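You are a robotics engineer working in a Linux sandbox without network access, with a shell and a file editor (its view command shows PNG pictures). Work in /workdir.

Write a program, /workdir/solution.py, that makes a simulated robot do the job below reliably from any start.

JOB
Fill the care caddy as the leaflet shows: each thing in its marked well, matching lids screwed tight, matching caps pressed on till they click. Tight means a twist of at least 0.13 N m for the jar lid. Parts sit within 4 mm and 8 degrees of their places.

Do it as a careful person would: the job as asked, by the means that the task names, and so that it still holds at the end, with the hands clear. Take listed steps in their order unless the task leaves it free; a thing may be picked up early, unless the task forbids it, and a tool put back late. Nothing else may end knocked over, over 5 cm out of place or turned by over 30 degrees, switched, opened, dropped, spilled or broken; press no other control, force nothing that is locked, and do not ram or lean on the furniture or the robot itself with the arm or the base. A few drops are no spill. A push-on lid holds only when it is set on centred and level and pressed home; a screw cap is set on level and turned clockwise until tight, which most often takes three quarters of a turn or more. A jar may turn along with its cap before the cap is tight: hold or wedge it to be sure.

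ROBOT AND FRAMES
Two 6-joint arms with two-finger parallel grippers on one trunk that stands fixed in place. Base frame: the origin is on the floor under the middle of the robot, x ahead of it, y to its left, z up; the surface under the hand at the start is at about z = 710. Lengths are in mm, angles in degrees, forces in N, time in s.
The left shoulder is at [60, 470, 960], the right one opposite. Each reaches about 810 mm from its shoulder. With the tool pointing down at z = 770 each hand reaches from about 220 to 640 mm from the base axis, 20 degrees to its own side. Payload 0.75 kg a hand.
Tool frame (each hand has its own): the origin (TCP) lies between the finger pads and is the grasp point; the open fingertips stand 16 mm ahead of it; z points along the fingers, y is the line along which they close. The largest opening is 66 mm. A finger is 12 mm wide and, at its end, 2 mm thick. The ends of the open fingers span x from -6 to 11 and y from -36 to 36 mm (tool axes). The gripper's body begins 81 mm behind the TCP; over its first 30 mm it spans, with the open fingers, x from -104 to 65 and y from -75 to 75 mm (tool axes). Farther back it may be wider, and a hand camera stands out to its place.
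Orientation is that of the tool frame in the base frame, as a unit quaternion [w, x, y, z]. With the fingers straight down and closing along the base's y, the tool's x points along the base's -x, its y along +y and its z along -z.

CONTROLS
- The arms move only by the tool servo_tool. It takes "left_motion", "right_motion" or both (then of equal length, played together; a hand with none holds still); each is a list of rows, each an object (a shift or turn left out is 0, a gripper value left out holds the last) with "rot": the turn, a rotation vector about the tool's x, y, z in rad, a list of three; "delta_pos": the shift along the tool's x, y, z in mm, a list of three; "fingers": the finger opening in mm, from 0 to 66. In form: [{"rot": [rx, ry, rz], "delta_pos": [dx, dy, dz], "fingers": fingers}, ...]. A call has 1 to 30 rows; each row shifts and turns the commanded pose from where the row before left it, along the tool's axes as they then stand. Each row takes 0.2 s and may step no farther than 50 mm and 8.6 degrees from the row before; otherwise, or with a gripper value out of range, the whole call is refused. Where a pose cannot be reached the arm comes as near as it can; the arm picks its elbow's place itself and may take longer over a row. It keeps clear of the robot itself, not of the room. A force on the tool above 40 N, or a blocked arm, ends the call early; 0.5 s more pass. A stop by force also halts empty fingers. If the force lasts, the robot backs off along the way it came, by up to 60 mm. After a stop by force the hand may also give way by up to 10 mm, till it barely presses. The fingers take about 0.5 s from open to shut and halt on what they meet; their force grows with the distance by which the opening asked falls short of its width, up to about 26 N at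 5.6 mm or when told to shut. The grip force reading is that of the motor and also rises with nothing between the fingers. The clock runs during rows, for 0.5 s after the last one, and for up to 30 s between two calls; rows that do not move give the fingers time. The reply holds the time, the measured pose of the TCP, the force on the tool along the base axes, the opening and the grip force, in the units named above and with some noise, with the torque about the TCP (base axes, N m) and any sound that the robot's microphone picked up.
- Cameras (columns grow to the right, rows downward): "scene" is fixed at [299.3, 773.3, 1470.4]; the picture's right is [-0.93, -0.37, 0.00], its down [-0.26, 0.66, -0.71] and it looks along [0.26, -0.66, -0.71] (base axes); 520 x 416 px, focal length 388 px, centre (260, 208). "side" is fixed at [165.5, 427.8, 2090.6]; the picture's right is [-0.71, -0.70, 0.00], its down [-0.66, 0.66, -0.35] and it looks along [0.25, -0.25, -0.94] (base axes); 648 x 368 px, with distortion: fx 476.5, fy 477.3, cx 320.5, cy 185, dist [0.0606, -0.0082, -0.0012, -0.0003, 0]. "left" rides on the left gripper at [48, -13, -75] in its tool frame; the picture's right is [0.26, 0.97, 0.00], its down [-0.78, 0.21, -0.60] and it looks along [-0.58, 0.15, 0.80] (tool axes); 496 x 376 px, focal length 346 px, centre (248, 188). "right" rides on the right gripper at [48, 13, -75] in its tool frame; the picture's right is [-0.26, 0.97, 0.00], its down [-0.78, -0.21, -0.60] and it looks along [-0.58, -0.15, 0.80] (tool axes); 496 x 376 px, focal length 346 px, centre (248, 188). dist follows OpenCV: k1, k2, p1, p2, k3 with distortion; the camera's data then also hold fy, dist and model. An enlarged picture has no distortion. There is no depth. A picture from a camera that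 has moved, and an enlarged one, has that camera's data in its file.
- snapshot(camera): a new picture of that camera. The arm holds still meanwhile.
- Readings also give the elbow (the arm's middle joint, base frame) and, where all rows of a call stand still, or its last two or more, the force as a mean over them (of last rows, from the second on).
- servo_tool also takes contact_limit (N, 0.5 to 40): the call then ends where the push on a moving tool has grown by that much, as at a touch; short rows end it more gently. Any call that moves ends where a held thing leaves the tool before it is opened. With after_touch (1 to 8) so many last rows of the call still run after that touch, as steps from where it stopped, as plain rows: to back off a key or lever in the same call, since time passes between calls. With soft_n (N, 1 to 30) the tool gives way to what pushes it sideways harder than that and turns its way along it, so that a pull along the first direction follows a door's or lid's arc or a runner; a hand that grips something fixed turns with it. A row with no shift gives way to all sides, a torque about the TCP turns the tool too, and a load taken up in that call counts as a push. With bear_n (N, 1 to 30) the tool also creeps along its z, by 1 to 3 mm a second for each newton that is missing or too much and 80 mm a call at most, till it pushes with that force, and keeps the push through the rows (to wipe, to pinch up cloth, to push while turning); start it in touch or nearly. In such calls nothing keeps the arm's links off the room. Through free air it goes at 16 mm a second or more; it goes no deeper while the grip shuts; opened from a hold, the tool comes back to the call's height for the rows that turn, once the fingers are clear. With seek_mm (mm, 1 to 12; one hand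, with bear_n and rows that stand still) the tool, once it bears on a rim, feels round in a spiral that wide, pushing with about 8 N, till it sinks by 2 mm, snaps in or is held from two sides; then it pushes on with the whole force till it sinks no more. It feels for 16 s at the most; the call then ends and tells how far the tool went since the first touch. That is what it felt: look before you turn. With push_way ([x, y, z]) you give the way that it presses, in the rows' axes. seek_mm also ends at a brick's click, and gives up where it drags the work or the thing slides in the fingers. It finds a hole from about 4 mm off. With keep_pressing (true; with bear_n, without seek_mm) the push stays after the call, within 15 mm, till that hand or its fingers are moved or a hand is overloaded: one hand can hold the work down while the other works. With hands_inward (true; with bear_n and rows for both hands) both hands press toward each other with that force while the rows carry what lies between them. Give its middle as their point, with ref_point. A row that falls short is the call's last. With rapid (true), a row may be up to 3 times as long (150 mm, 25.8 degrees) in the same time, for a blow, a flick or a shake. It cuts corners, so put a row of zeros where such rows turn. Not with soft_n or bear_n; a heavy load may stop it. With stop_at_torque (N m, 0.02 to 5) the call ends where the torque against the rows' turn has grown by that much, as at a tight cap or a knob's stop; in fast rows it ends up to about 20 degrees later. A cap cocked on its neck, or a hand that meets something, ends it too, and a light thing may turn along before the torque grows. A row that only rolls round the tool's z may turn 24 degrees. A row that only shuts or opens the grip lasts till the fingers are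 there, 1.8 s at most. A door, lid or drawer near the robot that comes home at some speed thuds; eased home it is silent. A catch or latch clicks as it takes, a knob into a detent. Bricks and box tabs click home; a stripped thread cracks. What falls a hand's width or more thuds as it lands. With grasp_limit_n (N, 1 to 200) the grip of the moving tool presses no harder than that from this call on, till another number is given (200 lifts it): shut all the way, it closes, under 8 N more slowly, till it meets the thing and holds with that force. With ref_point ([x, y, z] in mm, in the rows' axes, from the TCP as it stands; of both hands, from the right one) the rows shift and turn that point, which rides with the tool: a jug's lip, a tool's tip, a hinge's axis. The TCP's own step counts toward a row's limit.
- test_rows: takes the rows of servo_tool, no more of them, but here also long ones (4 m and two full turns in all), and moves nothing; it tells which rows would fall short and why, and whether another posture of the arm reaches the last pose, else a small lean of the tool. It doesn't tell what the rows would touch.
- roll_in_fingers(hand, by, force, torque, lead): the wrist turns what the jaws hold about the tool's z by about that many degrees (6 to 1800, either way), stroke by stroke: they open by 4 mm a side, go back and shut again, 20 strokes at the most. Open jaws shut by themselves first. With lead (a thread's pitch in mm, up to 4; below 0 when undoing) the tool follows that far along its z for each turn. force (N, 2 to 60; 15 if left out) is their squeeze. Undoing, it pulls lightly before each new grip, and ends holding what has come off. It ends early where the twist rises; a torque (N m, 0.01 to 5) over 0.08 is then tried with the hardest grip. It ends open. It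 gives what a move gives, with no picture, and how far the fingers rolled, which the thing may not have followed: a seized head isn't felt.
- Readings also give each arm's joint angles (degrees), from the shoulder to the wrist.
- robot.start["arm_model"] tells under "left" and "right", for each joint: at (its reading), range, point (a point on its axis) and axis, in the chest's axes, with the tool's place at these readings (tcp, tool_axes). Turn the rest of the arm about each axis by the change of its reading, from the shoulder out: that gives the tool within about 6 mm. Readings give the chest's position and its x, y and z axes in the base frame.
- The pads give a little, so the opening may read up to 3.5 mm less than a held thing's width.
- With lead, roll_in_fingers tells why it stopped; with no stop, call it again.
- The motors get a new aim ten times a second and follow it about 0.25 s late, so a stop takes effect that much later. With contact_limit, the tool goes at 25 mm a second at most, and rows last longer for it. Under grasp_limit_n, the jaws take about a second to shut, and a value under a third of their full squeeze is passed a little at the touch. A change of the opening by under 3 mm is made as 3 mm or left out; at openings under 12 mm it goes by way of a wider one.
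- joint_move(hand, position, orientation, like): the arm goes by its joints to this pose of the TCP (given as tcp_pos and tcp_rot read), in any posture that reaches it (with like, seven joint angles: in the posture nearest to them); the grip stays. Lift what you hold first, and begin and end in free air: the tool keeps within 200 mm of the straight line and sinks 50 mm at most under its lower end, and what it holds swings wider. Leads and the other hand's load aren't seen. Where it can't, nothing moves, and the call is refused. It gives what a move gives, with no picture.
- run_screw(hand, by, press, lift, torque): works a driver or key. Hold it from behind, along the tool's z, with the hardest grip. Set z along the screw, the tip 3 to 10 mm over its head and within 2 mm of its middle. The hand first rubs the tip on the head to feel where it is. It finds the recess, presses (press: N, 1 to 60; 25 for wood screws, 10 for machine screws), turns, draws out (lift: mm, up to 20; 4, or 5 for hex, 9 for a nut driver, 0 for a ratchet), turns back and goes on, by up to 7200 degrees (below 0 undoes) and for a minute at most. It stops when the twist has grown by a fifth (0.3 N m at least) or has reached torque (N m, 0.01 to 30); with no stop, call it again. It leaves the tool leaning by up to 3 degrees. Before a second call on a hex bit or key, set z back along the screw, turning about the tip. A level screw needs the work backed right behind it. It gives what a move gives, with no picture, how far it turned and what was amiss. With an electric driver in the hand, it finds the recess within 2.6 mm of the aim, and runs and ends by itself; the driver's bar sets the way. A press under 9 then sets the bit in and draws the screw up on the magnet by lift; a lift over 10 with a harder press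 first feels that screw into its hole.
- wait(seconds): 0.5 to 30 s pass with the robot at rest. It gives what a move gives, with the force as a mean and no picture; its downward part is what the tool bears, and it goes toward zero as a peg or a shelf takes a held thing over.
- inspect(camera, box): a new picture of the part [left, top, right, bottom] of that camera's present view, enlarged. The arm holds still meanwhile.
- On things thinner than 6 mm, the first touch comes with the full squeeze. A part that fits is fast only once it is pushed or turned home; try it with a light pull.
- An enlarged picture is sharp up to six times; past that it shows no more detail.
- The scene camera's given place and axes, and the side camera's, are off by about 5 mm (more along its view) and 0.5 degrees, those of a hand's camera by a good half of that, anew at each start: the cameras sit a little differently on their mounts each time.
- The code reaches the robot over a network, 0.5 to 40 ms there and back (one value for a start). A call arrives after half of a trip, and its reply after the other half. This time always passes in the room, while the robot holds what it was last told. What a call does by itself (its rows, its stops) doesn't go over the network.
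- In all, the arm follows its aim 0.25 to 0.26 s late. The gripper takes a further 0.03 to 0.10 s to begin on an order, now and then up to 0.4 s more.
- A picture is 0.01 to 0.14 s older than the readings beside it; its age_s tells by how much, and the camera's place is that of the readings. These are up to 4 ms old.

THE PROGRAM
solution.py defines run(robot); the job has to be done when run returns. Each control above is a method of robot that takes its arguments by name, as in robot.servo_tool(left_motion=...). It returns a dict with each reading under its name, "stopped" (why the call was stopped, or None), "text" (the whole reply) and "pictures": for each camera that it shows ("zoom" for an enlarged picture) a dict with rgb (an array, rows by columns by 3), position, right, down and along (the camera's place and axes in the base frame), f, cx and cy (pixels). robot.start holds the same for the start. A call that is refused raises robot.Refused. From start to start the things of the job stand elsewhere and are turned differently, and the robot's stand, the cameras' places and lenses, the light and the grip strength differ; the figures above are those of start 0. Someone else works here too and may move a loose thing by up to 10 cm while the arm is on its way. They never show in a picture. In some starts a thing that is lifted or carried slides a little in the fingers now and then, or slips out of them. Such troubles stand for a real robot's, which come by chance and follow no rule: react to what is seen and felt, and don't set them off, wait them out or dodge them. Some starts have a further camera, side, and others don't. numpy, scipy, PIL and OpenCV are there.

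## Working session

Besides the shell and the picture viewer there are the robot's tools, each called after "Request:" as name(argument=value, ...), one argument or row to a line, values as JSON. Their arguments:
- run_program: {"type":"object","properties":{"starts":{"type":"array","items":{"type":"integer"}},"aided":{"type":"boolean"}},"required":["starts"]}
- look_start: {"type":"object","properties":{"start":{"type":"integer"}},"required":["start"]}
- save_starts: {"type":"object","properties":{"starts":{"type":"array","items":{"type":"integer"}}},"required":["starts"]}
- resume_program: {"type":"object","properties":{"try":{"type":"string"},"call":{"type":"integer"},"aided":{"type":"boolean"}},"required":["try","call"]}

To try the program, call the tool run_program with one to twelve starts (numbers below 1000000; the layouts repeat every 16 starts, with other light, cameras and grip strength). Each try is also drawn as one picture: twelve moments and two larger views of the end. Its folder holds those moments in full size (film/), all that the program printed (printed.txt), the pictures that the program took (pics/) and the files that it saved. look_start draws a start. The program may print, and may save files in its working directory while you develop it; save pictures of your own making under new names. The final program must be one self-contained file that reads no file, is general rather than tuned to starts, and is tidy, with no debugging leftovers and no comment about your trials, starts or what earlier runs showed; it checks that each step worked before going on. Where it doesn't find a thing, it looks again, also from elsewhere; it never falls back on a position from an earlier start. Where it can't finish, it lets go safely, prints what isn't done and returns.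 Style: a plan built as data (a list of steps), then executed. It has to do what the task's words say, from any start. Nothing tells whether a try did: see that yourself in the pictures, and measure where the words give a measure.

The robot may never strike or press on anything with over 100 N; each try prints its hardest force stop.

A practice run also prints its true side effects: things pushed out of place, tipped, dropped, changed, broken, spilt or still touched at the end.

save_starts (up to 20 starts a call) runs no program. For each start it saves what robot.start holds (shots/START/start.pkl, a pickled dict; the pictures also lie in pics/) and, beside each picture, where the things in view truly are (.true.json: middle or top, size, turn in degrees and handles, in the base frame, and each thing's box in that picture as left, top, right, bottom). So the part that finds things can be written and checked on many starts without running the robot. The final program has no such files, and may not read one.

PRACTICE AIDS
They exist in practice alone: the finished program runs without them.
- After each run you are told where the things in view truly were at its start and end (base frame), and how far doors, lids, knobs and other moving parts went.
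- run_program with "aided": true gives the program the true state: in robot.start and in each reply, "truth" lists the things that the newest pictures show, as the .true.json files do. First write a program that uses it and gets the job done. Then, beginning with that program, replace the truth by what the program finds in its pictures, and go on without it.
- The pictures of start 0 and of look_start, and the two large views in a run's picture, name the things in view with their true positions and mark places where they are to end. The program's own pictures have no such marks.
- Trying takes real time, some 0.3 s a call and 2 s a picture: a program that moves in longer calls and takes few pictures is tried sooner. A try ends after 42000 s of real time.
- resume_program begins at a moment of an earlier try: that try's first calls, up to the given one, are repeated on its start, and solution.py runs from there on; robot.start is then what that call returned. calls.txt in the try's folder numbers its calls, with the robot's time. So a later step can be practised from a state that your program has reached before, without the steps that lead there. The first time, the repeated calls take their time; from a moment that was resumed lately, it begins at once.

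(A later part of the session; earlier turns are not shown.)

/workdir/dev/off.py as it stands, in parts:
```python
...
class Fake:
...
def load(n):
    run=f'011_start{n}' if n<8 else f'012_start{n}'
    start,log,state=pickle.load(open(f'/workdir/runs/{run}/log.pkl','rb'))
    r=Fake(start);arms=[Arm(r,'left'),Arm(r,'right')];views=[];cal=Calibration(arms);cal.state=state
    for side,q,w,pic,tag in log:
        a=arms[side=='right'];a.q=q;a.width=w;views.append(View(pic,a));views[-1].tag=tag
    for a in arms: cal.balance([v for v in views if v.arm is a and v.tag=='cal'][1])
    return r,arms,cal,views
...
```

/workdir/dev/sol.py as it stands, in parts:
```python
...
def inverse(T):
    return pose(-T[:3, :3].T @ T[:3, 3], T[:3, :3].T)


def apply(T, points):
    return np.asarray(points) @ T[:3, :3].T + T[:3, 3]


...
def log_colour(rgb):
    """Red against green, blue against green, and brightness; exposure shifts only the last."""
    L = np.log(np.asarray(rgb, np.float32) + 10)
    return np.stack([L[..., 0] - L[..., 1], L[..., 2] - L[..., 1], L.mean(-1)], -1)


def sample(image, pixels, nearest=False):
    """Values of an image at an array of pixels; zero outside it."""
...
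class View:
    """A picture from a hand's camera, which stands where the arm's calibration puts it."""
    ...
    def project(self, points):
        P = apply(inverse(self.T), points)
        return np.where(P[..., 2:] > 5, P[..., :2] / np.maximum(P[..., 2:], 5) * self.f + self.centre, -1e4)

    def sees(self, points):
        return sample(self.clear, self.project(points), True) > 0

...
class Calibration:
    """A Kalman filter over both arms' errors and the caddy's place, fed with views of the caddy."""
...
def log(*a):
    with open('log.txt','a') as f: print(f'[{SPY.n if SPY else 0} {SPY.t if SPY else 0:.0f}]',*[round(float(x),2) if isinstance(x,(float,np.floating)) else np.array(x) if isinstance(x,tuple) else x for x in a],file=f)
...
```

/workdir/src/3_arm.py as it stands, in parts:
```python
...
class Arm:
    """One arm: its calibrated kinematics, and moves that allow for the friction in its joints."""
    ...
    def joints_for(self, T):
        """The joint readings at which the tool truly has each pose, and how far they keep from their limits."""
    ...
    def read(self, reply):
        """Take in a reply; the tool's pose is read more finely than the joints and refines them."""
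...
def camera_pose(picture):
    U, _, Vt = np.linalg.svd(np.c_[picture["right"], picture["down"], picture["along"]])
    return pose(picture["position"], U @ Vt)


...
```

```bash
cd /workdir && cat src/3_arm.py && cat dev/hooks.py dev/e9.py dev/build.py dev/off.py dev/t35.py dev/ed.py
```

```text
# ---------------------------------------------------------------- the arms

UPPER_ARM, FOREARM, HAND = np.array([59.55, 0.0, 300.0]), 300.0, 199.75
JOINT_LOW = np.array([-170.0, -100.0, 18.0, -150.0, 8.0, -170.0])
JOINT_HIGH = np.array([170.0, 68.5, 170.0, 150.0, 122.0, 170.0])
JOINT_PLAY = np.array([0.16, 0.75, 0.28, 0.13, 0.08, 0.32])   # a moving joint trails its command by this
JOINT_FINE = np.array([0.04, 0.25, 0.12, 0.15, 0.15, 0.25])   # errors too small to be worth correcting
OPEN = 66.0


class Arm:
    """One arm: its calibrated kinematics, and moves that allow for the friction in its joints."""

    def __init__(self, robot, side):
        self.robot, self.side = robot, side
        self.sign = -1 if side == "left" else 1
        self.shoulder = np.array([60.0, -470.0 * self.sign, 960.0])
        self.errors = np.zeros(15)   # base shift, joint offsets, camera shift and turn
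        self.cast = np.zeros(2, np.float32)   # the camera's colour cast
        self.lag = np.zeros(6)
        self.load, self.grip, self.hop = None, None, None   # the part held, its pose in the tool frame, its errand
        self.clicked = False
        self.read(robot.start)
        picture = robot.start["pictures"][side]
        self.given_mount = inverse(self.reading) @ camera_pose(picture)

    # Kinematics

    def chain(self, q):
        """Ideal tool pose, and a point on and the direction of each joint's axis."""
        s = self.sign
        R1 = rot_z(s * q[0])
        R2 = R1 @ rot_y(q[1])
        R3 = R2 @ rot_y(q[2])
        R4 = R3 @ rot_z(s * q[3])
        R5 = R4 @ rot_y(q[4])
        elbow = self.shoulder + R2 @ UPPER_ARM
        wrist = elbow + FOREARM * R3[:, 2]
        T = pose(wrist + HAND * R5[:, 2], R5 @ rot_z(s * q[5]))
        points = np.array([self.shoulder, self.shoulder, elbow, wrist, wrist, wrist])
        return T, points, np.array([s * UP, R1[:, 1], R1[:, 1], s * R3[:, 2], R4[:, 1], s * R5[:, 2]])

    def jacobian(self, q):
        """Shift (mm) and turn (rad) of the tool in base axes for each degree of each joint."""
        T, points, axes = self.chain(q)
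        return np.r_[np.cross(axes, T[:3, 3] - points).T, axes.T] * math.radians(1)

    def tool_at(self, q):
        return shifted(self.chain(q + self.errors[3:9])[0], self.errors[:3])

    def joints_for(self, T):
        """The joint readings at which the tool truly has each pose, and how far they keep from their limits."""
        R = T[..., :3, :3]
        x, y, z = np.moveaxis(T[..., :3, 3] - HAND * R[..., 2] - self.shoulder - self.errors[:3], -1, 0)
        upper, crank = norm(UPPER_ARM), math.atan2(UPPER_ARM[0], UPPER_ARM[2])
        bend = np.arccos(np.clip((x * x + y * y + z * z - upper ** 2 - FOREARM ** 2) / (2 * upper * FOREARM), -1, 1))
        waist = np.arctan2(y, x)
        lift = np.arctan2(np.hypot(x, y), z) - crank - np.arctan2(FOREARM * np.sin(bend), upper + FOREARM * np.cos(bend))
        cw, sw, cp, sp = np.cos(waist), np.sin(waist), np.cos(lift + bend + crank), np.sin(lift + bend + crank)
        forearm = np.array([[cw * cp, sw * cp, -sp], [-sw, cw, 0 * cw], [cw * sp, sw * sp, cp]])
        W = np.moveaxis(forearm, (0, 1), (-2, -1)) @ R
        q = np.stack([self.sign * waist, lift, bend + crank, self.sign * np.arctan2(W[..., 1, 2], W[..., 0, 2]),
                      np.arccos(np.clip(W[..., 2, 2], -1, 1)), self.sign * np.arctan2(W[..., 2, 1], -W[..., 2, 0])], -1)
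        q = np.degrees(q) - self.errors[3:9]
        return q, np.minimum(q - JOINT_LOW, JOINT_HIGH - q).min(-1)

    def solve(self, T, slack=0.0):
        q, room = self.joints_for(T)
        return q if room > slack else None

    def reach(self, T):
        q = self.solve(T, -4)
        if q is None:
            raise Trouble(f"the {self.side} arm cannot reach there")
        return q

    def raised(self, q, rise, back=0):
        """Joint readings with the tool higher by rise, and drawn back as far as its reach demands."""
        T = self.tool_at(q)
        inward = unit((self.shoulder - T[:3, 3]) * [1, 1, 0])
        options = (self.solve(shifted(T, rise * UP + way * inward)) for way in range(back, 200, 8))
        return next((high for high in options if high is not None), q)

    @property
    def tool(self):
        return self.tool_at(self.q)

    @property
    def mount(self):
        return nudged(self.given_mount, self.errors[9:])

    @property
    def has_lost_load(self):
        return self.load is not None and self.width < self.hop.grasp.width - 8

    # Readings

    def read(self, reply):
        """Take in a reply; the tool's pose is read more finely than the joints and refines them."""
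        key = self.side + "_"
        q = np.delete(reply[key + "joint angles"], 2)
        R = Rotation.from_quat(np.roll(reply[key + "tcp_rot"], -1)).as_matrix()
        self.reading = pose(reply[key + "tcp_pos"], R)
        T = self.chain(q)[0]
        weight = np.array([1, 1, 1, 80, 80, 80.0])
        J = self.jacobian(q) * weight[:, None]
        miss = np.r_[self.reading[:3, 3] - T[:3, 3], rot_vector(R @ T[:3, :3].T)] * weight
        self.q = q + np.linalg.solve(J.T @ J + 3 * np.eye(6), J.T @ miss)
        self.width = reply[key + "width"]
        self.squeeze = reply[key + "finger_force"]
        self.force = np.array(reply.get(key + "mean force", reply[key + "ft_force"]))
        self.moment = np.array(reply[key + "moment"])
        self.stopped = reply.get("stopped")
        self.clicked |= any(sound in str(reply.get("heard")) for sound in ("click", "snap"))
        self.reply = reply  #dbg

    # Moves

    def play(self, commands, fingers=None, **options):
        """Lead the commanded joints through these values, a row or more each; the fingers move halfway."""
        rows, ends = [], []
        for before, after in zip([self.q + self.lag, *commands], commands):
            step = step_between(self.chain(before)[0], self.chain(after)[0])
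            marks = np.linspace(before, after, 2 + int(max(norm(step[:3]) / 40, math.degrees(norm(step[3:])) / 7.5)))
            for A, B in zip(marks, marks[1:]):
                step = step_between(self.chain(A)[0], self.chain(B)[0])
                rows.append({"delta_pos": step[:3].tolist(), "rot": step[3:].tolist()})
                ends.append(B)
        if fingers is not None:
            rows[(len(rows) - 1) // 2]["fingers"] = float(np.clip(fingers, 0, OPEN))
        for first in range(0, len(rows), 30):
            try:
                self.read(self.robot.servo_tool(**{self.side + "_motion": rows[first:first + 30]}, **options))
            except self.robot.Refused as refusal:
                raise Trouble(f"a move was refused: {refusal}") from refusal
            if self.stopped:
                self.lag = np.zeros(6)
                return False
            self.lag = ends[first:first + 30][-1] - self.q
        return True

    def forget_lag(self):
        """In free air no joint trails its command by more than its play."""
        self.lag = np.clip(self.lag, -JOINT_PLAY, JOINT_PLAY)

    def follow(self, route, fingers=None, free=True, **options):
        """Go through the joint readings of the route; each command leads its joint by the play."""
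        commands, lag, anchor, start = [], self.lag, self.q, self.q
        for q in route:
            going = np.abs(q - anchor) > JOINT_FINE
            lag = np.where(going, np.sign(q - anchor) * JOINT_PLAY, lag)
            anchor = np.where(going, q, anchor)
            commands.append(q + lag)
        arrived = self.play(commands, fingers, **options)
        if arrived and free:
            self.lag = np.where(np.abs(self.q - start) > 4 * JOINT_FINE, lag, self.lag)
            self.forget_lag()
        return arrived

    def paced(self, route, pace):
        """Rows along a route of joint readings: at most pace mm each, easing in and out."""
        route = np.array([self.q, *route])
        tools = [self.chain(q)[0] for q in route]
        steps = np.array([step_between(A, B) for A, B in zip(tools, tools[1:])])
        cost = np.maximum.reduce([norm(steps[:, :3]) / pace, np.degrees(norm(steps[:, 3:])) / 5.5,
                                  np.abs(np.diff(route, axis=0)).max(1) / 7]) + 1e-6
        total = cost.sum()
        count = math.ceil(total) + (2 if total > 2 else 0)
        speed = np.minimum(1, np.minimum(np.arange(1, count + 1), np.arange(count, 0, -1)) / 3)
        marks = np.cumsum(speed) / speed.sum() * total
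        return [np.array([np.interp(m, np.r_[0, np.cumsum(cost)], route[:, j]) for j in range(6)]) for m in marks]

    def line(self, poses):
        """Joint readings along the straight ways from here through the poses."""
        route = []
        for A, B in zip([self.tool, *poses], poses):
            step = step_between(A, B)
            count = 1 + int(norm(step[:3]) / 12 + math.degrees(norm(step[3:])) / 6)
            route += [self.reach(blend(A, B, k / count)) for k in range(1, count + 1)]
        return route

    def go(self, route, pace=28.0, **options):
        if not self.follow(self.paced(route, pace), **options):
            raise Trouble(f"the {self.side} arm was stopped: {self.stopped}")

    def slide(self, poses, pace=12.0, **options):
        self.go(self.line(poses), pace, **options)

    def lift(self, height):
        self.go([self.raised(self.q, rise) for rise in np.linspace(0, height, 5)[1:]], 12)

    def miss(self, T, point):
        """How far a point of the tool lies from where pose T would put it."""
        return apply(self.tool, point) - apply(T, point)

    def steer(self, T, point, down):
        """One short step down, which also brings the tool's point over its place in T, and its axes in line.

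        The shoulder sticks when it turns back, so on the way down the other joints make up for it.
        """
        J, tool = self.jacobian(self.q + self.errors[3:9]), self.tool
        J[:3] += np.cross(J[3:].T, tool[:3, :3] @ point).T
        wish = np.r_[-np.clip(self.miss(T, point)[:2], -4, 4), -down, rot_vector(T[:3, :3] @ tool[:3, :3].T)]
        weighted = J.T * np.repeat([1, 75 ** 2], 3)
        for shoulder in (0.7, 1e6):
            step = np.linalg.solve(weighted @ J + np.diag([0.1, shoulder, 0.7, 0.1, 0.1, 0.1]), weighted @ wish)
            if step[1] >= 0 or down < 0:
                break
        if not self.play([self.q + self.lag + step]):
            raise Trouble(f"the {self.side} arm was stopped: {self.stopped}")

    def sink(self, T, point, floor, push=3.5):
        """Come down toward pose T step by step; returns whether the tool came to bear on something above the floor."""
        idle = np.clip(self.force[2], 2.0, 5.0)
        for _ in range(25):
            height = self.miss(T, point)[2]
            if height < floor + 1:
                break
            self.steer(T, point, min(4, height - floor + 1))
            log('      sink', self.miss(T, point), self.force[2], idle)  #dbg
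            if self.force[2] > idle + push:
                return True
        return False

    def press(self, T, point, floor, limit):
        """Push down, keeping the point over its place, till it clicks, sinks to the floor or meets the limit."""
        for _ in range(40):
            if self.clicked or self.force[2] > limit or self.miss(T, point)[2] < floor:
                break
            self.steer(T, point, 3)
            log('      press', self.miss(T, point), self.force, self.clicked)  #dbg

    def ease(self):
        """Stop pushing, so that the hand does not jump when it lets go."""
        self.play([self.q + self.lag / 2, self.q])

    def set_fingers(self, width, **options):
        self.play([self.q + self.lag] * 2, width, **options)

    def rest(self, seconds=0.5):
        before = self.q + self.lag
        self.read(self.robot.wait(seconds=seconds))
        self.lag = before - self.q


def camera_pose(picture):
    U, _, Vt = np.linalg.svd(np.c_[picture["right"], picture["down"], picture["along"]])
    return pose(picture["position"], U @ Vt)


def finger_corners(width, side, margin=0.0):
    """Corners of one finger and of its carriage, in the tool frame."""
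    sections = [(16, -1.5, 9, 2), (0, -8, 13.5, 9), (-20, -16, 18, 19), (-36, -22, 27, 25), (-50, -27, 29, 27),
                (-60, -24, 22, 27), (-73, -24, 22, 27)]
    return np.array([(x, side * (width / 2 + y), z + (margin if z == 16 else 0))
                     for z, low, high, thick in sections
                     for x in (low - margin, high + margin)
                     for y in ((16 - z) * 0.06 - margin, thick + margin)])


def box_points(x, y, z, step=18.0):
    axes = [np.linspace(low, high, 2 + int((high - low) / step)) for low, high in (x, y, z)]
    return np.array(list(product(*axes)))


BODY = np.concatenate([box_points((-27, 24), (-79, 79), (-104, -69)),      # rail
                       box_points((-112, -51), (-29, 29), (-139, -86)),    # spare camera
                       box_points((39, 71), (-27, 27), (-98, -66)),        # hand camera
                       box_points((-38, 38), (-38, 38), (-200, -135), 40)])


def hand_points(width):
    """Points all over the gripper, in the tool frame."""
    corners = np.concatenate([finger_corners(width, side).reshape(-1, 2, 2, 3) for side in (-1, 1)], 2)
    sections = np.concatenate([corners, (corners[1:] + corners[:-1]) / 2])
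    return np.r_[sections.reshape(-1, 3), sections.mean(1).reshape(-1, 3), BODY]
import pickle, time, os
np.set_printoptions(precision=2, suppress=True, linewidth=200, legacy='1.25')
class Spy:
    """counts calls, keeps the last truth"""
    def __init__(s, robot, n=0): s.r=robot; s.start=robot.start; s.Refused=robot.Refused; s.n=n; s.truth=None; s.t=0
    def __getattr__(s, name):
        def call(**kw):
            rep=getattr(s.r,name)(**kw); s.n+=1
            s.t=rep.get('time_s',s.t)
            if rep.get('truth'): s.truth=rep['truth']
            if rep.get('stopped'): log('STOPPED',name,rep['stopped'])
            for l in rep['text'].splitlines():
                if l.startswith('heard'): log('SOUND',l,rep.get('heard'))
            return rep
        return call
SPY=None
def log(*a):
    with open('log.txt','a') as f: print(f'[{SPY.n if SPY else 0} {SPY.t if SPY else 0:.0f}]',*[round(float(x),2) if isinstance(x,(float,np.floating)) else np.array(x) if isinstance(x,tuple) else x for x in a],file=f)
def trace(tag,arm,target,*a):
    T=arm.tool@arm.grip
    log('  ',tag,'off',(T-target)[:3,3],'rot',np.degrees(rot_vector(T[:3,:3]@target[:3,:3].T)),'F',arm.force,'M',arm.moment,'lag',arm.lag,'w',arm.width,*a)
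def draw(world,thing,T,view,tag):
    if SPY is None: return
    _,_,px,_=world.outline(thing,T,view); im=np.ascontiguousarray(view.rgb[...,::-1]).copy()
    for p in px: cv2.circle(im,np.int32(np.round(p)),0,(0,255,255),-1)
    cv2.putText(im,f'{SPY.n} {thing.name} {tag}',(4,14),0,.5,(255,255,255))
    os.makedirs('d',exist_ok=True); cv2.imwrite(f'd/{SPY.n:04d}_{tag}.jpg',im,[1,90])
    pickle.dump(dict(name=thing.name,T=T,tag=tag,side=view.arm.side,q=view.q,width=view.width,rgb=view.rgb,f=view.f,centre=view.centre,state=world.calibration.state,
        given=view.arm.given_mount,cast=view.arm.cast,things={k:t.T for k,t in world.things.items()},mat=world.mat,truth=SPY.truth,grip=view.arm.grip),open(f'd/{SPY.n:04d}_{tag}.pkl','wb'))
def save(job,tag=''):
    c=job.calibration
    pickle.dump(dict(state=c.state,P=c.P,mat=job.world.mat,things={k:(t.T,t.done) for k,t in job.world.things.items()},
        arms=[(a.cast,a.lag,a.given_mount,a.load and a.load.name,a.grip,a.reply) for a in job.arms]),open(f'state{SPY.n}.pkl','wb'))
    log('SAVE',SPY.n,tag)
def begin(robot,resume=None):
    """resume=(try,call)"""
    global SPY
    SPY=Spy(robot,resume[1] if resume else 0)
    if not resume: return Job(SPY)
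    d=pickle.load(open(f'/workdir/runs/{resume[0]}/state{resume[1]}.pkl','rb'))
    SPY.start=pickle.load(open('/workdir/shots/0/start.pkl','rb')); job=Job(SPY)
    job.caddy_lost=False;job.drawn=True;job.calibration.state=d['state'];job.calibration.P=d['P'];job.world.mat=d['mat']
    for k,(T,done) in d['things'].items(): job.world.things[k].T=T;job.world.things[k].done=job.world.things[k].placed=done
    for a,(cast,lag,mount,load,grip,reply) in zip(job.arms,d['arms']):
        a.cast,a.lag,a.given_mount,a.load,a.grip=cast,lag,mount,load and job.world.things[load],grip
        a.read(robot.start if a.side+'_tcp_pos' in robot.start else reply)
    return job
def run(robot):
    job=begin(robot,RESUME)
    if RESUME or job.attempt("taking stock", job.take_stock):
        job.work(PLAN)
    job.attempt("withdrawing", job.withdraw)
    print("Not done: " + ", ".join(job.undone) if job.undone else "The caddy is filled.")
import glob,sys,shutil
s='\n\n'.join(open(f).read().rstrip('\n')+'\n' for f in sorted(glob.glob('/workdir/src/*.py')))
h=open('/workdir/dev/hooks.py').read()
open('/workdir/dev/sol.py','w').write(s+'\n\n'+h)
if sys.argv[1:]==['final']: open('/workdir/solution.py','w').write(''.join(l for l in s.splitlines(True) if not l.rstrip().endswith('#dbg')))
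elif sys.argv[1:]: open('/workdir/solution.py','w').write(s+'\n\n'+h+'\n\n'+(f'RESUME=({sys.argv[2]!r},{sys.argv[3]})' if sys.argv[2:] else 'RESUME=None')+'\n'+open(sys.argv[1]).read())
print(len(s.splitlines()),'lines')
import sys,pickle,time,json,glob,os
sys.path.insert(0,'/workdir/dev')
from sol import *
from mont import mont
np.set_printoptions(precision=2, suppress=True, linewidth=170)
class Fake:
    def __init__(s,start): s.start=start
def load(n):
    run=f'011_start{n}' if n<8 else f'012_start{n}'
    start,log,state=pickle.load(open(f'/workdir/runs/{run}/log.pkl','rb'))
    r=Fake(start);arms=[Arm(r,'left'),Arm(r,'right')];views=[];cal=Calibration(arms);cal.state=state
    for side,q,w,pic,tag in log:
        a=arms[side=='right'];a.q=q;a.width=w;views.append(View(pic,a));views[-1].tag=tag
    for a in arms: cal.balance([v for v in views if v.arm is a and v.tag=='cal'][1])
    return r,arms,cal,views
def truth(n):
    out={}
    for f in sorted(glob.glob(f'/workdir/shots/{n}/pics/*.true.json')):
        for t in json.load(open(f))['things']:
            out[(t['name'],tuple(t.get('centre',t.get('top'))))]=t
    return list(out.values())
_r=None
def stored(f):
    """world, thing, view, record of a pickled overlay"""
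    global _r
    _r=_r or Fake(pickle.load(open('/workdir/shots/0/start.pkl','rb')));arms=[Arm(_r,'left'),Arm(_r,'right')];cal=Calibration(arms)
    d=pickle.load(open(f,'rb'));cal.state=d['state'];a=arms[d['side']=='right'];a.q=d['q'];a.width=d['width'];a.given_mount=d['given'];a.cast=d['cast'];a.grip=d['grip']
    w=World(cal);w.mat=d['mat']
    for k,T in d['things'].items(): w.things[k].T=T
    return w,w.things[d['name']],View(dict(rgb=d['rgb'],f=d['f'],cx=d['centre'][0]+.5,cy=d['centre'][1]+.5),a),d
from off import *
import resource
def mem(t): print(t,resource.getrusage(0).ru_maxrss//1024,'MB',round(time.process_time(),1),'s')
mem('import')
r,arms,cal,views=load(7); w=World(cal); mem('load');w.find_mat([v for v in views if v.tag!='cal']);mem('mat')
s=Scout.__new__(Scout);s.world=w
for name in SEARCH_ORDER: s.find(w.things[name],views,(450,70),(260,620),.12)
mem('find')
things=[w.things[s.part] for s in PLAN]
for k,t in enumerate(things): Planner(w,arms,t,w.filled(things[:k])).placing
mem('placing')
for t in things[::3]: Planner(w,arms,t).hop_aside()
mem('aside')
def sub(p,a,b,n=1):
    s=open(p).read();assert s.count(a)>=1,(p,a);open(p,'w').write(s.replace(a,b) if n==0 else s.replace(a,b,n))
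def between(p,a,b,new):
    s=open(p).read();i=s.index(a);j=s.index(b,i) if b else len(s);open(p,'w').write(s[:i]+new+s[j:])
G,S,A,V,W,P,L,J=[f'/workdir/src/{n}.py' for n in '1_geometry 2_shapes 3_arm 4_views 5_world 6_plan 7_looking 8_job'.split()]
```

```bash
cd /workdir && head -120 runs/024_start19/log.txt | cut -c1-200; ls runs/024_start19/pics | head -80
```

```text
[5 11]    caddy True 0 [1212.   1078.      1.59] [510.62  41.76 -91.72]
[8 15]    caddy True 0 [1288.   1150.      1.76] [509.44  43.94 -90.26]
[11 20]    caddy True 0 [1466.   1306.      1.45] [509.75  43.81 -90.93]
[14 28]    caddy True 0 [913.   787.     0.96] [510.13  43.34 -90.68]
[17 35]    caddy True 0 [1032.    893.      0.58] [510.04  43.28 -90.75]
[20 40]    caddy True 0 [1396.   1242.      1.37] [510.38  43.03 -90.71]
[23 46]    caddy True 0 [775.   692.     0.79] [510.36  43.14 -90.72]
[26 54]    caddy True 0 [1027.    918.      0.18] [510.34  43.12 -90.73]
[29 61]    caddy True 0 [942.   818.     0.45] [510.39  43.12 -90.72]
[32 66]    caddy True 0 [957.   878.     0.23] [510.41  43.13 -90.71]
[35 69]    caddy True 0 [1204.   1056.      0.31] [510.36  43.13 -90.73]
[38 72]    caddy True 0 [388.   344.     1.05] [510.39  43.16 -90.69]
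[41 75]    caddy True 0 [451.   392.     0.54] [510.41  43.19 -90.67]
[44 78]    caddy True 0 [1284.   1109.      0.28] [510.38  43.2  -90.68]
[47 81]    caddy True 0 [633.   559.     0.87] [510.34  43.24 -90.69]
[50 84]    caddy True 0 [124.   104.     0.67] [510.28  43.27 -90.68]
[53 86]    caddy True 0 [327.   298.     0.48] [510.23  43.31 -90.69]
[56 90]    caddy True 0 [328.   263.     0.04] [510.23  43.31 -90.69]
[59 93]    caddy None 0 [0 0] [510.23  43.31 -90.69]
[62 96]    caddy None 0 [0 0] [510.23  43.31 -90.69]
[65 99]    caddy None 0 [0 0] [510.23  43.31 -90.69]
[68 102]    caddy None 0 [0 0] [510.23  43.31 -90.69]
[71 106]    caddy None 0 [0 0] [510.23  43.31 -90.69]
[74 109]    caddy None 0 [0 0] [510.23  43.31 -90.69]
[78 116]    caddy True 0 [1280.   1131.      0.97] [513.25  45.57 -90.38]
[81 121]    caddy True 0 [1443.   1305.      3.56] [515.2   47.17 -90.14]
[84 129]    caddy True 0 [733.   660.     2.97] [515.03  45.88 -90.14]
[87 135]    caddy True 0 [1032.    949.      1.85] [514.01  45.88 -90.28]
[90 142]    caddy True 0 [900.   783.     0.47] [514.01  45.85 -90.28]
[93 148]    caddy True 0 [780.   755.     0.85] [514.03  45.97 -90.28]
[96 153]    caddy True 0 [950.   837.     0.68] [513.94  45.9  -90.29]
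[99 159]    caddy True 0 [1431.   1283.      1.76] [514.17  45.92 -90.26]
[102 163]    caddy True 0 [818.   742.     0.91] [514.22  45.9  -90.25]
[105 166]    caddy True 0 [1259.   1100.      0.32] [514.21  45.9  -90.25]
[108 169]    caddy True 0 [503.   438.     1.15] [514.09  45.87 -90.27]
[111 172]    caddy True 0 [258.   216.     0.15] [514.12  45.89 -90.27]
[114 175]    caddy True 0 [585.   519.     0.56] [514.12  45.87 -90.27]
[117 178]    caddy True 0 [222.   209.     0.16] [514.11  45.84 -90.27]
[120 181]    caddy None 0 [0 0] [514.11  45.84 -90.27]
[123 184]    caddy None 0 [0 0] [514.11  45.84 -90.27]
[126 188]    caddy None 0 [0 0] [514.11  45.84 -90.27]
[129 191]    caddy None 0 [0 0] [514.11  45.84 -90.27]
[132 194]    caddy None 0 [0 0] [514.11  45.84 -90.27]
[135 197]    caddy None 0 [0 0] [514.11  45.84 -90.27]
[135 197] find cleaner bottle 0.12 None None
[135 197] find protector bottle 0.12 None None
[135 197] find freshener bottle 0.12 None None
[135 197] find purple jar 0.12 None None
[135 197] find teal jar 0.12 None None
[135 197] find yellow jar 0.12 None None
[135 197] find purple lid 0.12 None None
[135 197] find teal lid 0.12 None None
[135 197] find yellow lid 0.12 None None
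[135 197] find green cap 0.12 None None
[135 197] find orange cap 0.12 None None
[135 197] find pink cap 0.12 None None
[135 197] find red dauber 0.12 None None
[135 197] find blue dauber 0.12 None None
[135 197] find medium brush 0.12 None None
[135 197] find soft brush 0.16 [ 436.44 -438.68  729.97] [ 0. -0.  1.]
[135 197] find suede eraser 0.12 None None
[135 197] find white dauber 0.12 None None
[135 197] find stiff brush 0.12 [ 208.02 -570.92  730.  ] [ 0. -0.  1.]
[135 197] find black dauber 0.12 None None
[135 197] travel right 0 0 11
[136 231] travel left 0 0 11
[139 236]    caddy True 0 [1275.   1124.      0.21] [514.11  45.86 -90.27]
[139 236] travel left 0 0 11
[142 240]    caddy True 0 [1159.   1014.      0.82] [514.11  45.85 -90.26]
[142 240] find purple jar 0.22 None None
[142 240] travel left 0 0 11
[145 243]    caddy True 0 [971.   892.     0.66] [514.11  45.91 -90.26]
[145 243] travel left 0 0 11
[148 246]    caddy True 0 [1178.   1048.      0.55] [514.12  45.89 -90.26]
[148 246] travel left 0 0 11
[151 249]    caddy True 0 [365.   314.     0.09] [514.1   45.9  -90.26]
[151 249] travel left 0 0 11
[154 252]    caddy True 0 [468.   395.     0.25] [514.08  45.9  -90.26]
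[154 252] travel left 0 0 11
[157 255]    caddy True 0 [1273.   1117.      0.94] [514.09  45.9  -90.26]
[157 255] travel left 0 0 11
[160 258]    caddy True 0 [657.   586.     0.17] [514.09  45.9  -90.26]
[160 258] travel left 0 0 11
[163 261]    caddy True 0 [134.   112.     0.72] [514.05  45.87 -90.26]
[163 261] travel left 0 0 11
[166 264]    caddy True 0 [344.   314.     0.57] [514.03  45.85 -90.26]
[166 264] travel left 0 0 11
[169 267]    caddy True 0 [318.   254.     1.19] [514.06  45.78 -90.27]
[169 267] travel left 0 0 11
[172 270]    caddy None 0 [0 0] [514.06  45.78 -90.27]
[172 270] travel left 0 0 11
[175 274]    caddy None 0 [0 0] [514.06  45.78 -90.27]
[175 274] travel left 0 0 11
[178 276]    caddy None 0 [0 0] [514.06  45.78 -90.27]
[178 276] travel left 0 0 11
[181 280]    caddy None 0 [0 0] [514.06  45.78 -90.27]
[181 280] travel left 0 0 11
[184 283]    caddy None 0 [0 0] [514.06  45.78 -90.27]
[184 283] travel left 0 0 11
[187 286]    caddy None 0 [0 0] [514.06  45.78 -90.27]
[187 286] travel left 0 0 11
[188 288] travel right 0 0 11
[191 293]    caddy True 0 [817.   713.     0.46] [514.07  45.77 -90.27]
[191 293] travel right 0 0 11
[194 296]    caddy True 0 [1263.   1111.      0.53] [514.1   45.78 -90.27]
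[194 296] travel right 0 0 11
[197 299]    caddy True 0 [480.   413.     0.11] [514.08  45.78 -90.27]
[197 299] travel right 0 0 11
[200 302]    caddy True 0 [274.   222.     0.05] [514.08  45.79 -90.27]
[200 302] travel right 0 0 11
[203 306]    caddy True 0 [593.   526.     0.96] [514.07  45.79 -90.27]
[203 306] travel right 0 0 11
[206 308]    caddy True 0 [197.   190.     0.44] [514.04  45.76 -90.27]
[206 308] travel right 0 0 11
[209 312]    caddy None 0 [0 0] [514.04  45.76 -90.27]
[209 312] travel right 0 0 11
[212 315]    caddy None 0 [0 0] [514.04  45.76 -90.27]
[212 315] travel right 0 0 11
[215 318]    caddy None 0 [0 0] [514.04  45.76 -90.27]
[215 318] travel right 0 0 11
000_left.json
000_left.png
000_right.json
000_right.png
000_scene.json
000_scene.png
000_side.json
000_side.png
006_left.json
006_left.png
010_left.json
010_left.png
014_left.json
014_left.png
018_left.json
018_left.png
022_left.json
022_left.png
026_left.json
026_left.png
030_left.json
030_left.png
034_left.json
034_left.png
038_left.json
038_left.png
042_left.json
042_left.png
045_left.json
045_left.png
049_left.json
049_left.png
052_left.json
052_left.png
056_left.json
056_left.png
059_left.json
059_left.png
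063_left.json
063_left.png
066_left.json
066_left.png
070_left.json
070_left.png
073_left.json
073_left.png
077_left.json
077_left.png
080_left.json
080_left.png
084_left.json
084_left.png
087_left.json
087_left.png
091_left.json
091_left.png
096_right.json
096_right.png
099_right.json
099_right.png
1000_left.json
1000_left.png
1003_left.json
1003_left.png
1006_left.json
1006_left.png
1009_left.json
1009_left.png
1012_left.json
1012_left.png
1015_left.json
1015_left.png
1018_left.json
1018_left.png
1021_left.json
1021_left.png
1024_left.json
1024_left.png
1027_left.json
1027_left.png
```

```bash
cd /workdir && cat dev/mont.py; ls runs/024_start19/pics/*.png | awk -F/ '{print $NF}' | sort -n | sed -n 5,50p | tr '\n' ' '; cd runs/024_start19/pics; python3 /workdir/dev/mont.py /workdir/v/a.png 4 0.7 $(ls *.png | sort -n | sed -n '5,7p;14,24p;30p;38,42p'); cat 006_left.json; ls ../ | head -20; df -h /workdir | tail -1; du -sh /workdir/runs
```

```text
import sys,cv2,numpy as np
def mont(ims,cols,out,scale=1):
    ims=[cv2.imread(i) if isinstance(i,str) else i for i in ims]
    ims=[i for i in ims if i is not None]
    ims=[cv2.resize(i,None,fx=scale,fy=scale,interpolation=cv2.INTER_CUBIC if scale>1 else cv2.INTER_AREA) for i in ims]
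    h=max(i.shape[0] for i in ims);w=max(i.shape[1] for i in ims)
    rows=(len(ims)+cols-1)//cols
    M=np.zeros((rows*h,cols*w,3),np.uint8)
    for k,i in enumerate(ims):
        M[k//cols*h:k//cols*h+i.shape[0],k%cols*w:k%cols*w+i.shape[1]]=i
    cv2.imwrite(out,M)
if __name__=='__main__':
    mont(sys.argv[4:],int(sys.argv[2]),sys.argv[1],float(sys.argv[3]))
006_left.png 010_left.png 014_left.png 018_left.png 022_left.png 026_left.png 030_left.png 034_left.png 038_left.png 042_left.png 045_left.png 049_left.png 052_left.png 056_left.png 059_left.png 063_left.png 066_left.png 070_left.png 073_left.png 077_left.png 080_left.png 084_left.png 087_left.png 091_left.png 096_right.png 099_right.png 103_right.png 107_right.png 110_right.png 114_right.png 117_right.png 121_right.png 124_right.png 127_right.png 131_right.png 134_right.png 137_right.png 141_right.png 144_right.png 147_right.png 151_right.png 154_right.png 157_right.png 161_right.png 166_left.png 169_left.png {"position": [384.6, 107.2, 1057.0], "right": [0.4794, 0.8769, 0.034], "down": [0.7504, -0.4297, 0.5022], "along": [0.455, -0.2153, -0.8641], "f": 346.3, "cx": 248.0, "cy": 188.0, "age_s": 0.014}calls.txt
d
film
film.png
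log.txt
pics
printed.txt
solution.py
state1737.pkl
state1836.pkl
state1937.pkl
state2038.pkl
state2523.pkl
state2633.pkl
state2738.pkl
state2839.pkl
state2940.pkl
state3041.pkl
state3142.pkl
state3243.pkl
/dev/vda        252G  5.4G   76G   7% /
3.9G	/workdir/runs
```

View /workdir/v/a.png

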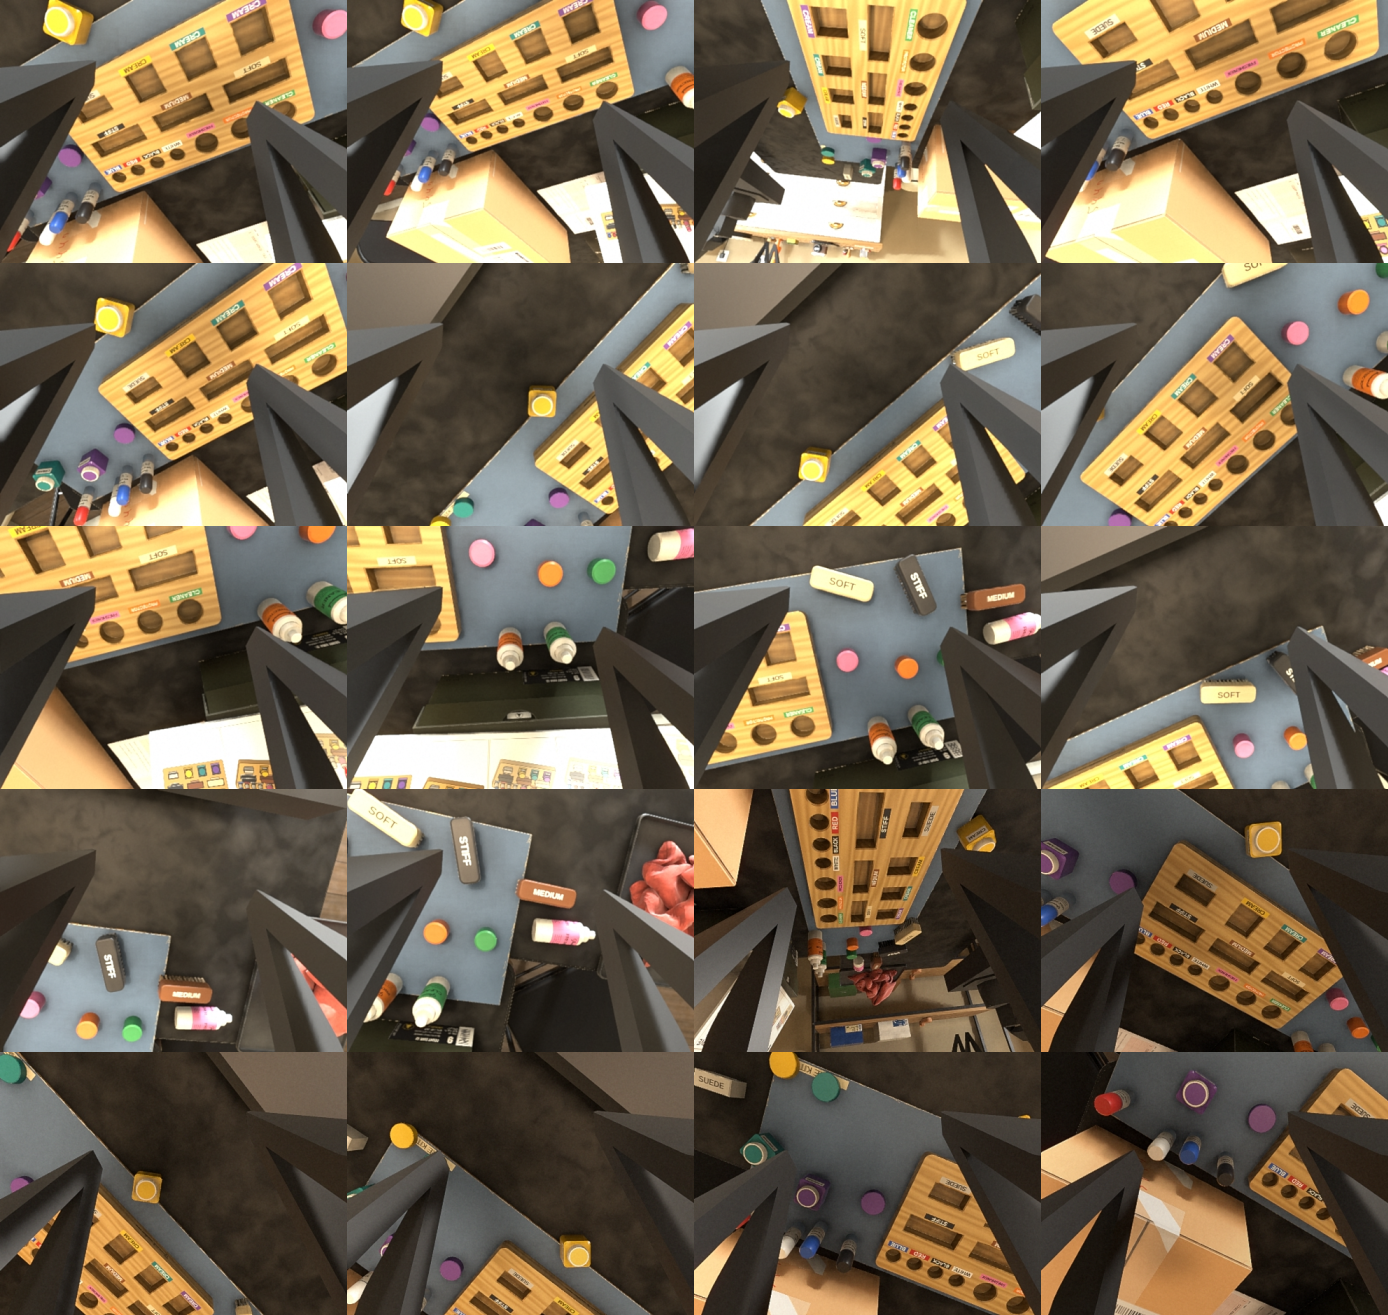

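```bash
cd /workdir && cat >> dev/off.py <<'EOF'
def survey(run):
    """arms, calibration and the first views of a run, from its saved pictures"""
    global _r
    from PIL import Image
    _r=_r or Fake(pickle.load(open('/workdir/shots/0/start.pkl','rb')));arms=[Arm(_r,'left'),Arm(_r,'right')];cal=Calibration(arms)
    d=pickle.load(open(min(glob.glob(f'{run}/state*.pkl'),key=lambda f:int(f.split('state')[-1][:-4])),'rb'))
    for a,x in zip(arms,d['arms']): a.given_mount=x[2]
    lines=open(f'{run}/log.txt').read().split('] find ')[0].splitlines()
    n=sum(' caddy ' in l for l in lines)
    files=sorted((f for f in glob.glob(f'{run}/pics/*.json') if not f.endswith('true.json') and '/000_' not in f),key=lambda f:int(os.path.basename(f).split('_')[0]))
    last=[l for l in lines if ' caddy ' in l][-1]; place=np.array([float(x) for x in last.split('[')[-1].strip(' ]').split()])
    recs=[]
    for f in files[:n]:
        p=json.load(open(f));p['rgb']=np.array(Image.open(f[:-4]+'png').convert('RGB'));a=arms['right' in os.path.basename(f)]
        recs.append((a,a.joints_for(camera_pose(p)@inverse(a.given_mount))[0],p))
    cal.state=np.r_[d['state'][:30],place];views=[]
    for a,q,p in recs: a.q=q;a.width=66;views.append(View(p,a))
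    for a in arms:
        mine=[v for v in views if v.arm is a]
        for k,v in enumerate(mine): v.tag='cal' if k<(9 if a.side=='left' else 8) else 'wide'
    return arms,cal,views,d
EOF
cat > dev/t36.py <<'EOF'
from off import *
arms,cal,views,d=survey(sys.argv[1])
print(d['mat'][:3,3],[x[0] for x in d['arms']],len(views))
for v in views:
    pts=apply(cal.caddy,[(u,w,0) for u in range(-160,161,4) for w in (-90,-22,32,94)]);pts=pts[v.sees(pts)]
    if len(pts)>20:
        rgb=sample(v.rgb,v.project(pts));print(v.arm.side,v.tag,np.median(rgb,0),np.median(log_colour(rgb),0),(rgb.max(1)>250).mean().round(2), v.rgb.mean().round(), np.median(v.rgb))
EOF
python3 dev/build.py; python3 dev/t36.py runs/024_start19
```

```text
2078 lines
[  895.2  -1011.44   716.  ] [array([-0.16, -0.01], dtype=float32), array([ 0.03, -0.06], dtype=float32)] 44
left cal [251. 188.  99.] [ 0.27 -0.58  5.17] 0.53 117.0 101.0
left cal [255. 207. 110.] [ 0.2  -0.58  5.25] 0.87 128.0 107.0
left cal [255. 215. 114.] [ 0.16 -0.6   5.27] 0.94 121.0 88.0
left cal [254. 200. 108.] [ 0.22 -0.59  5.23] 0.79 127.0 109.0
left cal [255. 235. 124.] [ 0.07 -0.6   5.33] 0.96 155.0 139.0
left cal [254.  218.5 114. ] [ 0.14 -0.58  5.27] 0.91 124.0 111.0
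left cal [250.5 190.  101. ] [ 0.26 -0.57  5.19] 0.5 115.0 98.0
left cal [255. 209. 110.] [ 0.19 -0.6   5.25] 0.95 131.0 111.0
left cal [254. 201. 109.] [ 0.21 -0.6   5.23] 0.77 129.0 111.0
left wide [253. 189.  99.] [ 0.27 -0.59  5.18] 0.64 128.0 103.0
left wide [254. 198. 103.] [ 0.24 -0.59  5.21] 0.7 115.0 98.0
left wide [255. 233. 122.] [ 0.09 -0.61  5.32] 0.92 99.0 80.0
left wide [255. 233. 122.] [ 0.08 -0.59  5.32] 0.96 98.0 78.0
left wide [253. 199. 103.] [ 0.23 -0.58  5.21] 0.62 114.0 104.0
left wide [253. 195. 104.] [ 0.25 -0.57  5.21] 0.61 113.0 94.0
left wide [255. 227. 125.] [ 0.11 -0.55  5.31] 1.0 114.0 94.0
left wide [255. 215. 118.] [ 0.16 -0.57  5.28] 0.99 92.0 74.0
left wide [255. 253. 141.] [ 0.01 -0.56  5.39] 1.0 94.0 73.0
right cal [180. 126.  62.] [ 0.33 -0.64  4.81] 0.0 72.0 56.0
right cal [187.  131.5  66. ] [ 0.33 -0.64  4.85] 0.0 75.0 57.0
right cal [163. 113.  55.] [ 0.34 -0.65  4.72] 0.0 82.0 67.0
right cal [177. 126.  62.] [ 0.33 -0.64  4.81] 0.0 71.0 57.0
right cal [191. 133.  65.] [ 0.34 -0.64  4.86] 0.0 96.0 81.0
right cal [184.5 130.   64. ] [ 0.33 -0.64  4.84] 0.0 74.0 60.0
right cal [196. 139.  71.] [ 0.33 -0.63  4.91] 0.0 91.0 71.0
right cal [181.5 128.   63. ] [ 0.33 -0.64  4.83] 0.0 68.0 52.0
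right wide [195. 137.  68.] [ 0.33 -0.64  4.89] 0.0 78.0 57.0
right wide [168. 117.  56.] [ 0.34 -0.64  4.74] 0.0 63.0 53.0
right wide [229. 163.  82.] [ 0.32 -0.64  5.05] 0.0 66.0 49.0
right wide [222. 160.  80.] [ 0.31 -0.62  5.03] 0.0 62.0 49.0
right wide [186.5 129.5  63. ] [ 0.34 -0.65  4.83] 0.0 70.0 57.0
right wide [170. 116.  55.] [ 0.35 -0.66  4.74] 0.0 73.0 59.0
```

Request:
save_starts(
  starts=[100,101,102,103,104,105,106,107,108,109,110,111,112,113,114,115,116,117,118,119],
)

```text
shots/100: start.pkl, pics/000_scene.true.json, pics/000_right.true.json, pics/000_left.true.json, pics/000_side.true.json
shots/101: start.pkl, pics/000_scene.true.json, pics/000_right.true.json, pics/000_left.true.json, pics/000_side.true.json
shots/102: start.pkl, pics/000_scene.true.json, pics/000_right.true.json, pics/000_left.true.json, pics/000_side.true.json
shots/103: start.pkl, pics/000_scene.true.json, pics/000_right.true.json, pics/000_left.true.json, pics/000_side.true.json
shots/104: start.pkl, pics/000_scene.true.json, pics/000_right.true.json, pics/000_left.true.json, pics/000_side.true.json
shots/105: start.pkl, pics/000_scene.true.json, pics/000_right.true.json, pics/000_left.true.json, pics/000_side.true.json
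shots/106: start.pkl, pics/000_scene.true.json, pics/000_right.true.json, pics/000_left.true.json, pics/000_side.true.json
shots/107: start.pkl, pics/000_scene.true.json, pics/000_right.true.json, pics/000_left.true.json, pics/000_side.true.json
shots/108: start.pkl, pics/000_scene.true.json, pics/000_right.true.json, pics/000_left.true.json, pics/000_side.true.json
shots/109: start.pkl, pics/000_scene.true.json, pics/000_right.true.json, pics/000_left.true.json, pics/000_side.true.json
shots/110: start.pkl, pics/000_scene.true.json, pics/000_right.true.json, pics/000_left.true.json, pics/000_side.true.json
shots/111: start.pkl, pics/000_scene.true.json, pics/000_right.true.json, pics/000_left.true.json, pics/000_side.true.json
shots/112: start.pkl, pics/000_scene.true.json, pics/000_right.true.json, pics/000_left.true.json, pics/000_side.true.json
shots/113: start.pkl, pics/000_scene.true.json, pics/000_right.true.json, pics/000_left.true.json, pics/000_side.true.json
shots/114: start.pkl, pics/000_scene.true.json, pics/000_right.true.json, pics/000_left.true.json, pics/000_side.true.json
shots/115: start.pkl, pics/000_scene.true.json, pics/000_right.true.json, pics/000_left.true.json, pics/000_side.true.json
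shots/116: start.pkl, pics/000_scene.true.json, pics/000_right.true.json, pics/000_left.true.json, pics/000_side.true.json
shots/117: start.pkl, pics/000_scene.true.json, pics/000_right.true.json, pics/000_left.true.json, pics/000_side.true.json
shots/118: start.pkl, pics/000_scene.true.json, pics/000_right.true.json, pics/000_left.true.json, pics/000_side.true.json
shots/119: start.pkl, pics/000_scene.true.json, pics/000_right.true.json, pics/000_left.true.json, pics/000_side.true.json
```

Request:
save_starts(
  starts=[120,121,122,123,124,125,126,127,128,129,130,131,132,133,134,135,136,137,138,139],
)

```text
shots/120: start.pkl, pics/000_scene.true.json, pics/000_right.true.json, pics/000_left.true.json, pics/000_side.true.json
shots/121: start.pkl, pics/000_scene.true.json, pics/000_right.true.json, pics/000_left.true.json, pics/000_side.true.json
shots/122: start.pkl, pics/000_scene.true.json, pics/000_right.true.json, pics/000_left.true.json, pics/000_side.true.json
shots/123: start.pkl, pics/000_scene.true.json, pics/000_right.true.json, pics/000_left.true.json, pics/000_side.true.json
shots/124: start.pkl, pics/000_scene.true.json, pics/000_right.true.json, pics/000_left.true.json, pics/000_side.true.json
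shots/125: start.pkl, pics/000_scene.true.json, pics/000_right.true.json, pics/000_left.true.json, pics/000_side.true.json
shots/126: start.pkl, pics/000_scene.true.json, pics/000_right.true.json, pics/000_left.true.json, pics/000_side.true.json
shots/127: start.pkl, pics/000_scene.true.json, pics/000_right.true.json, pics/000_left.true.json, pics/000_side.true.json
shots/128: start.pkl, pics/000_scene.true.json, pics/000_right.true.json, pics/000_left.true.json, pics/000_side.true.json
shots/129: start.pkl, pics/000_scene.true.json, pics/000_right.true.json, pics/000_left.true.json, pics/000_side.true.json
shots/130: start.pkl, pics/000_scene.true.json, pics/000_right.true.json, pics/000_left.true.json, pics/000_side.true.json
shots/131: start.pkl, pics/000_scene.true.json, pics/000_right.true.json, pics/000_left.true.json, pics/000_side.true.json
shots/132: start.pkl, pics/000_scene.true.json, pics/000_right.true.json, pics/000_left.true.json, pics/000_side.true.json
shots/133: start.pkl, pics/000_scene.true.json, pics/000_right.true.json, pics/000_left.true.json, pics/000_side.true.json
shots/134: start.pkl, pics/000_scene.true.json, pics/000_right.true.json, pics/000_left.true.json, pics/000_side.true.json
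shots/135: start.pkl, pics/000_scene.true.json, pics/000_right.true.json, pics/000_left.true.json, pics/000_side.true.json
shots/136: start.pkl, pics/000_scene.true.json, pics/000_right.true.json, pics/000_left.true.json, pics/000_side.true.json
shots/137: start.pkl, pics/000_scene.true.json, pics/000_right.true.json, pics/000_left.true.json, pics/000_side.true.json
shots/138: start.pkl, pics/000_scene.true.json, pics/000_right.true.json, pics/000_left.true.json, pics/000_side.true.json
shots/139: start.pkl, pics/000_scene.true.json, pics/000_right.true.json, pics/000_left.true.json, pics/000_side.true.json
```

Request:
save_starts(
  starts=[140,141,142,143,144,145,146,147,148,149,150,151,152,153,154,155,156,157,158,159],
)

```text
shots/140: start.pkl, pics/000_scene.true.json, pics/000_right.true.json, pics/000_left.true.json, pics/000_side.true.json
shots/141: start.pkl, pics/000_scene.true.json, pics/000_right.true.json, pics/000_left.true.json, pics/000_side.true.json
shots/142: start.pkl, pics/000_scene.true.json, pics/000_right.true.json, pics/000_left.true.json, pics/000_side.true.json
shots/143: start.pkl, pics/000_scene.true.json, pics/000_right.true.json, pics/000_left.true.json, pics/000_side.true.json
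shots/144: start.pkl, pics/000_scene.true.json, pics/000_right.true.json, pics/000_left.true.json, pics/000_side.true.json
shots/145: start.pkl, pics/000_scene.true.json, pics/000_right.true.json, pics/000_left.true.json, pics/000_side.true.json
shots/146: start.pkl, pics/000_scene.true.json, pics/000_right.true.json, pics/000_left.true.json, pics/000_side.true.json
shots/147: start.pkl, pics/000_scene.true.json, pics/000_right.true.json, pics/000_left.true.json, pics/000_side.true.json
shots/148: start.pkl, pics/000_scene.true.json, pics/000_right.true.json, pics/000_left.true.json, pics/000_side.true.json
shots/149: start.pkl, pics/000_scene.true.json, pics/000_right.true.json, pics/000_left.true.json, pics/000_side.true.json
shots/150: start.pkl, pics/000_scene.true.json, pics/000_right.true.json, pics/000_left.true.json, pics/000_side.true.json
shots/151: start.pkl, pics/000_scene.true.json, pics/000_right.true.json, pics/000_left.true.json, pics/000_side.true.json
shots/152: start.pkl, pics/000_scene.true.json, pics/000_right.true.json, pics/000_left.true.json, pics/000_side.true.json
shots/153: start.pkl, pics/000_scene.true.json, pics/000_right.true.json, pics/000_left.true.json, pics/000_side.true.json
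shots/154: start.pkl, pics/000_scene.true.json, pics/000_right.true.json, pics/000_left.true.json, pics/000_side.true.json
shots/155: start.pkl, pics/000_scene.true.json, pics/000_right.true.json, pics/000_left.true.json, pics/000_side.true.json
shots/156: start.pkl, pics/000_scene.true.json, pics/000_right.true.json, pics/000_left.true.json, pics/000_side.true.json
shots/157: start.pkl, pics/000_scene.true.json, pics/000_right.true.json, pics/000_left.true.json, pics/000_side.true.json
shots/158: start.pkl, pics/000_scene.true.json, pics/000_right.true.json, pics/000_left.true.json, pics/000_side.true.json
shots/159: start.pkl, pics/000_scene.true.json, pics/000_right.true.json, pics/000_left.true.json, pics/000_side.true.json
```

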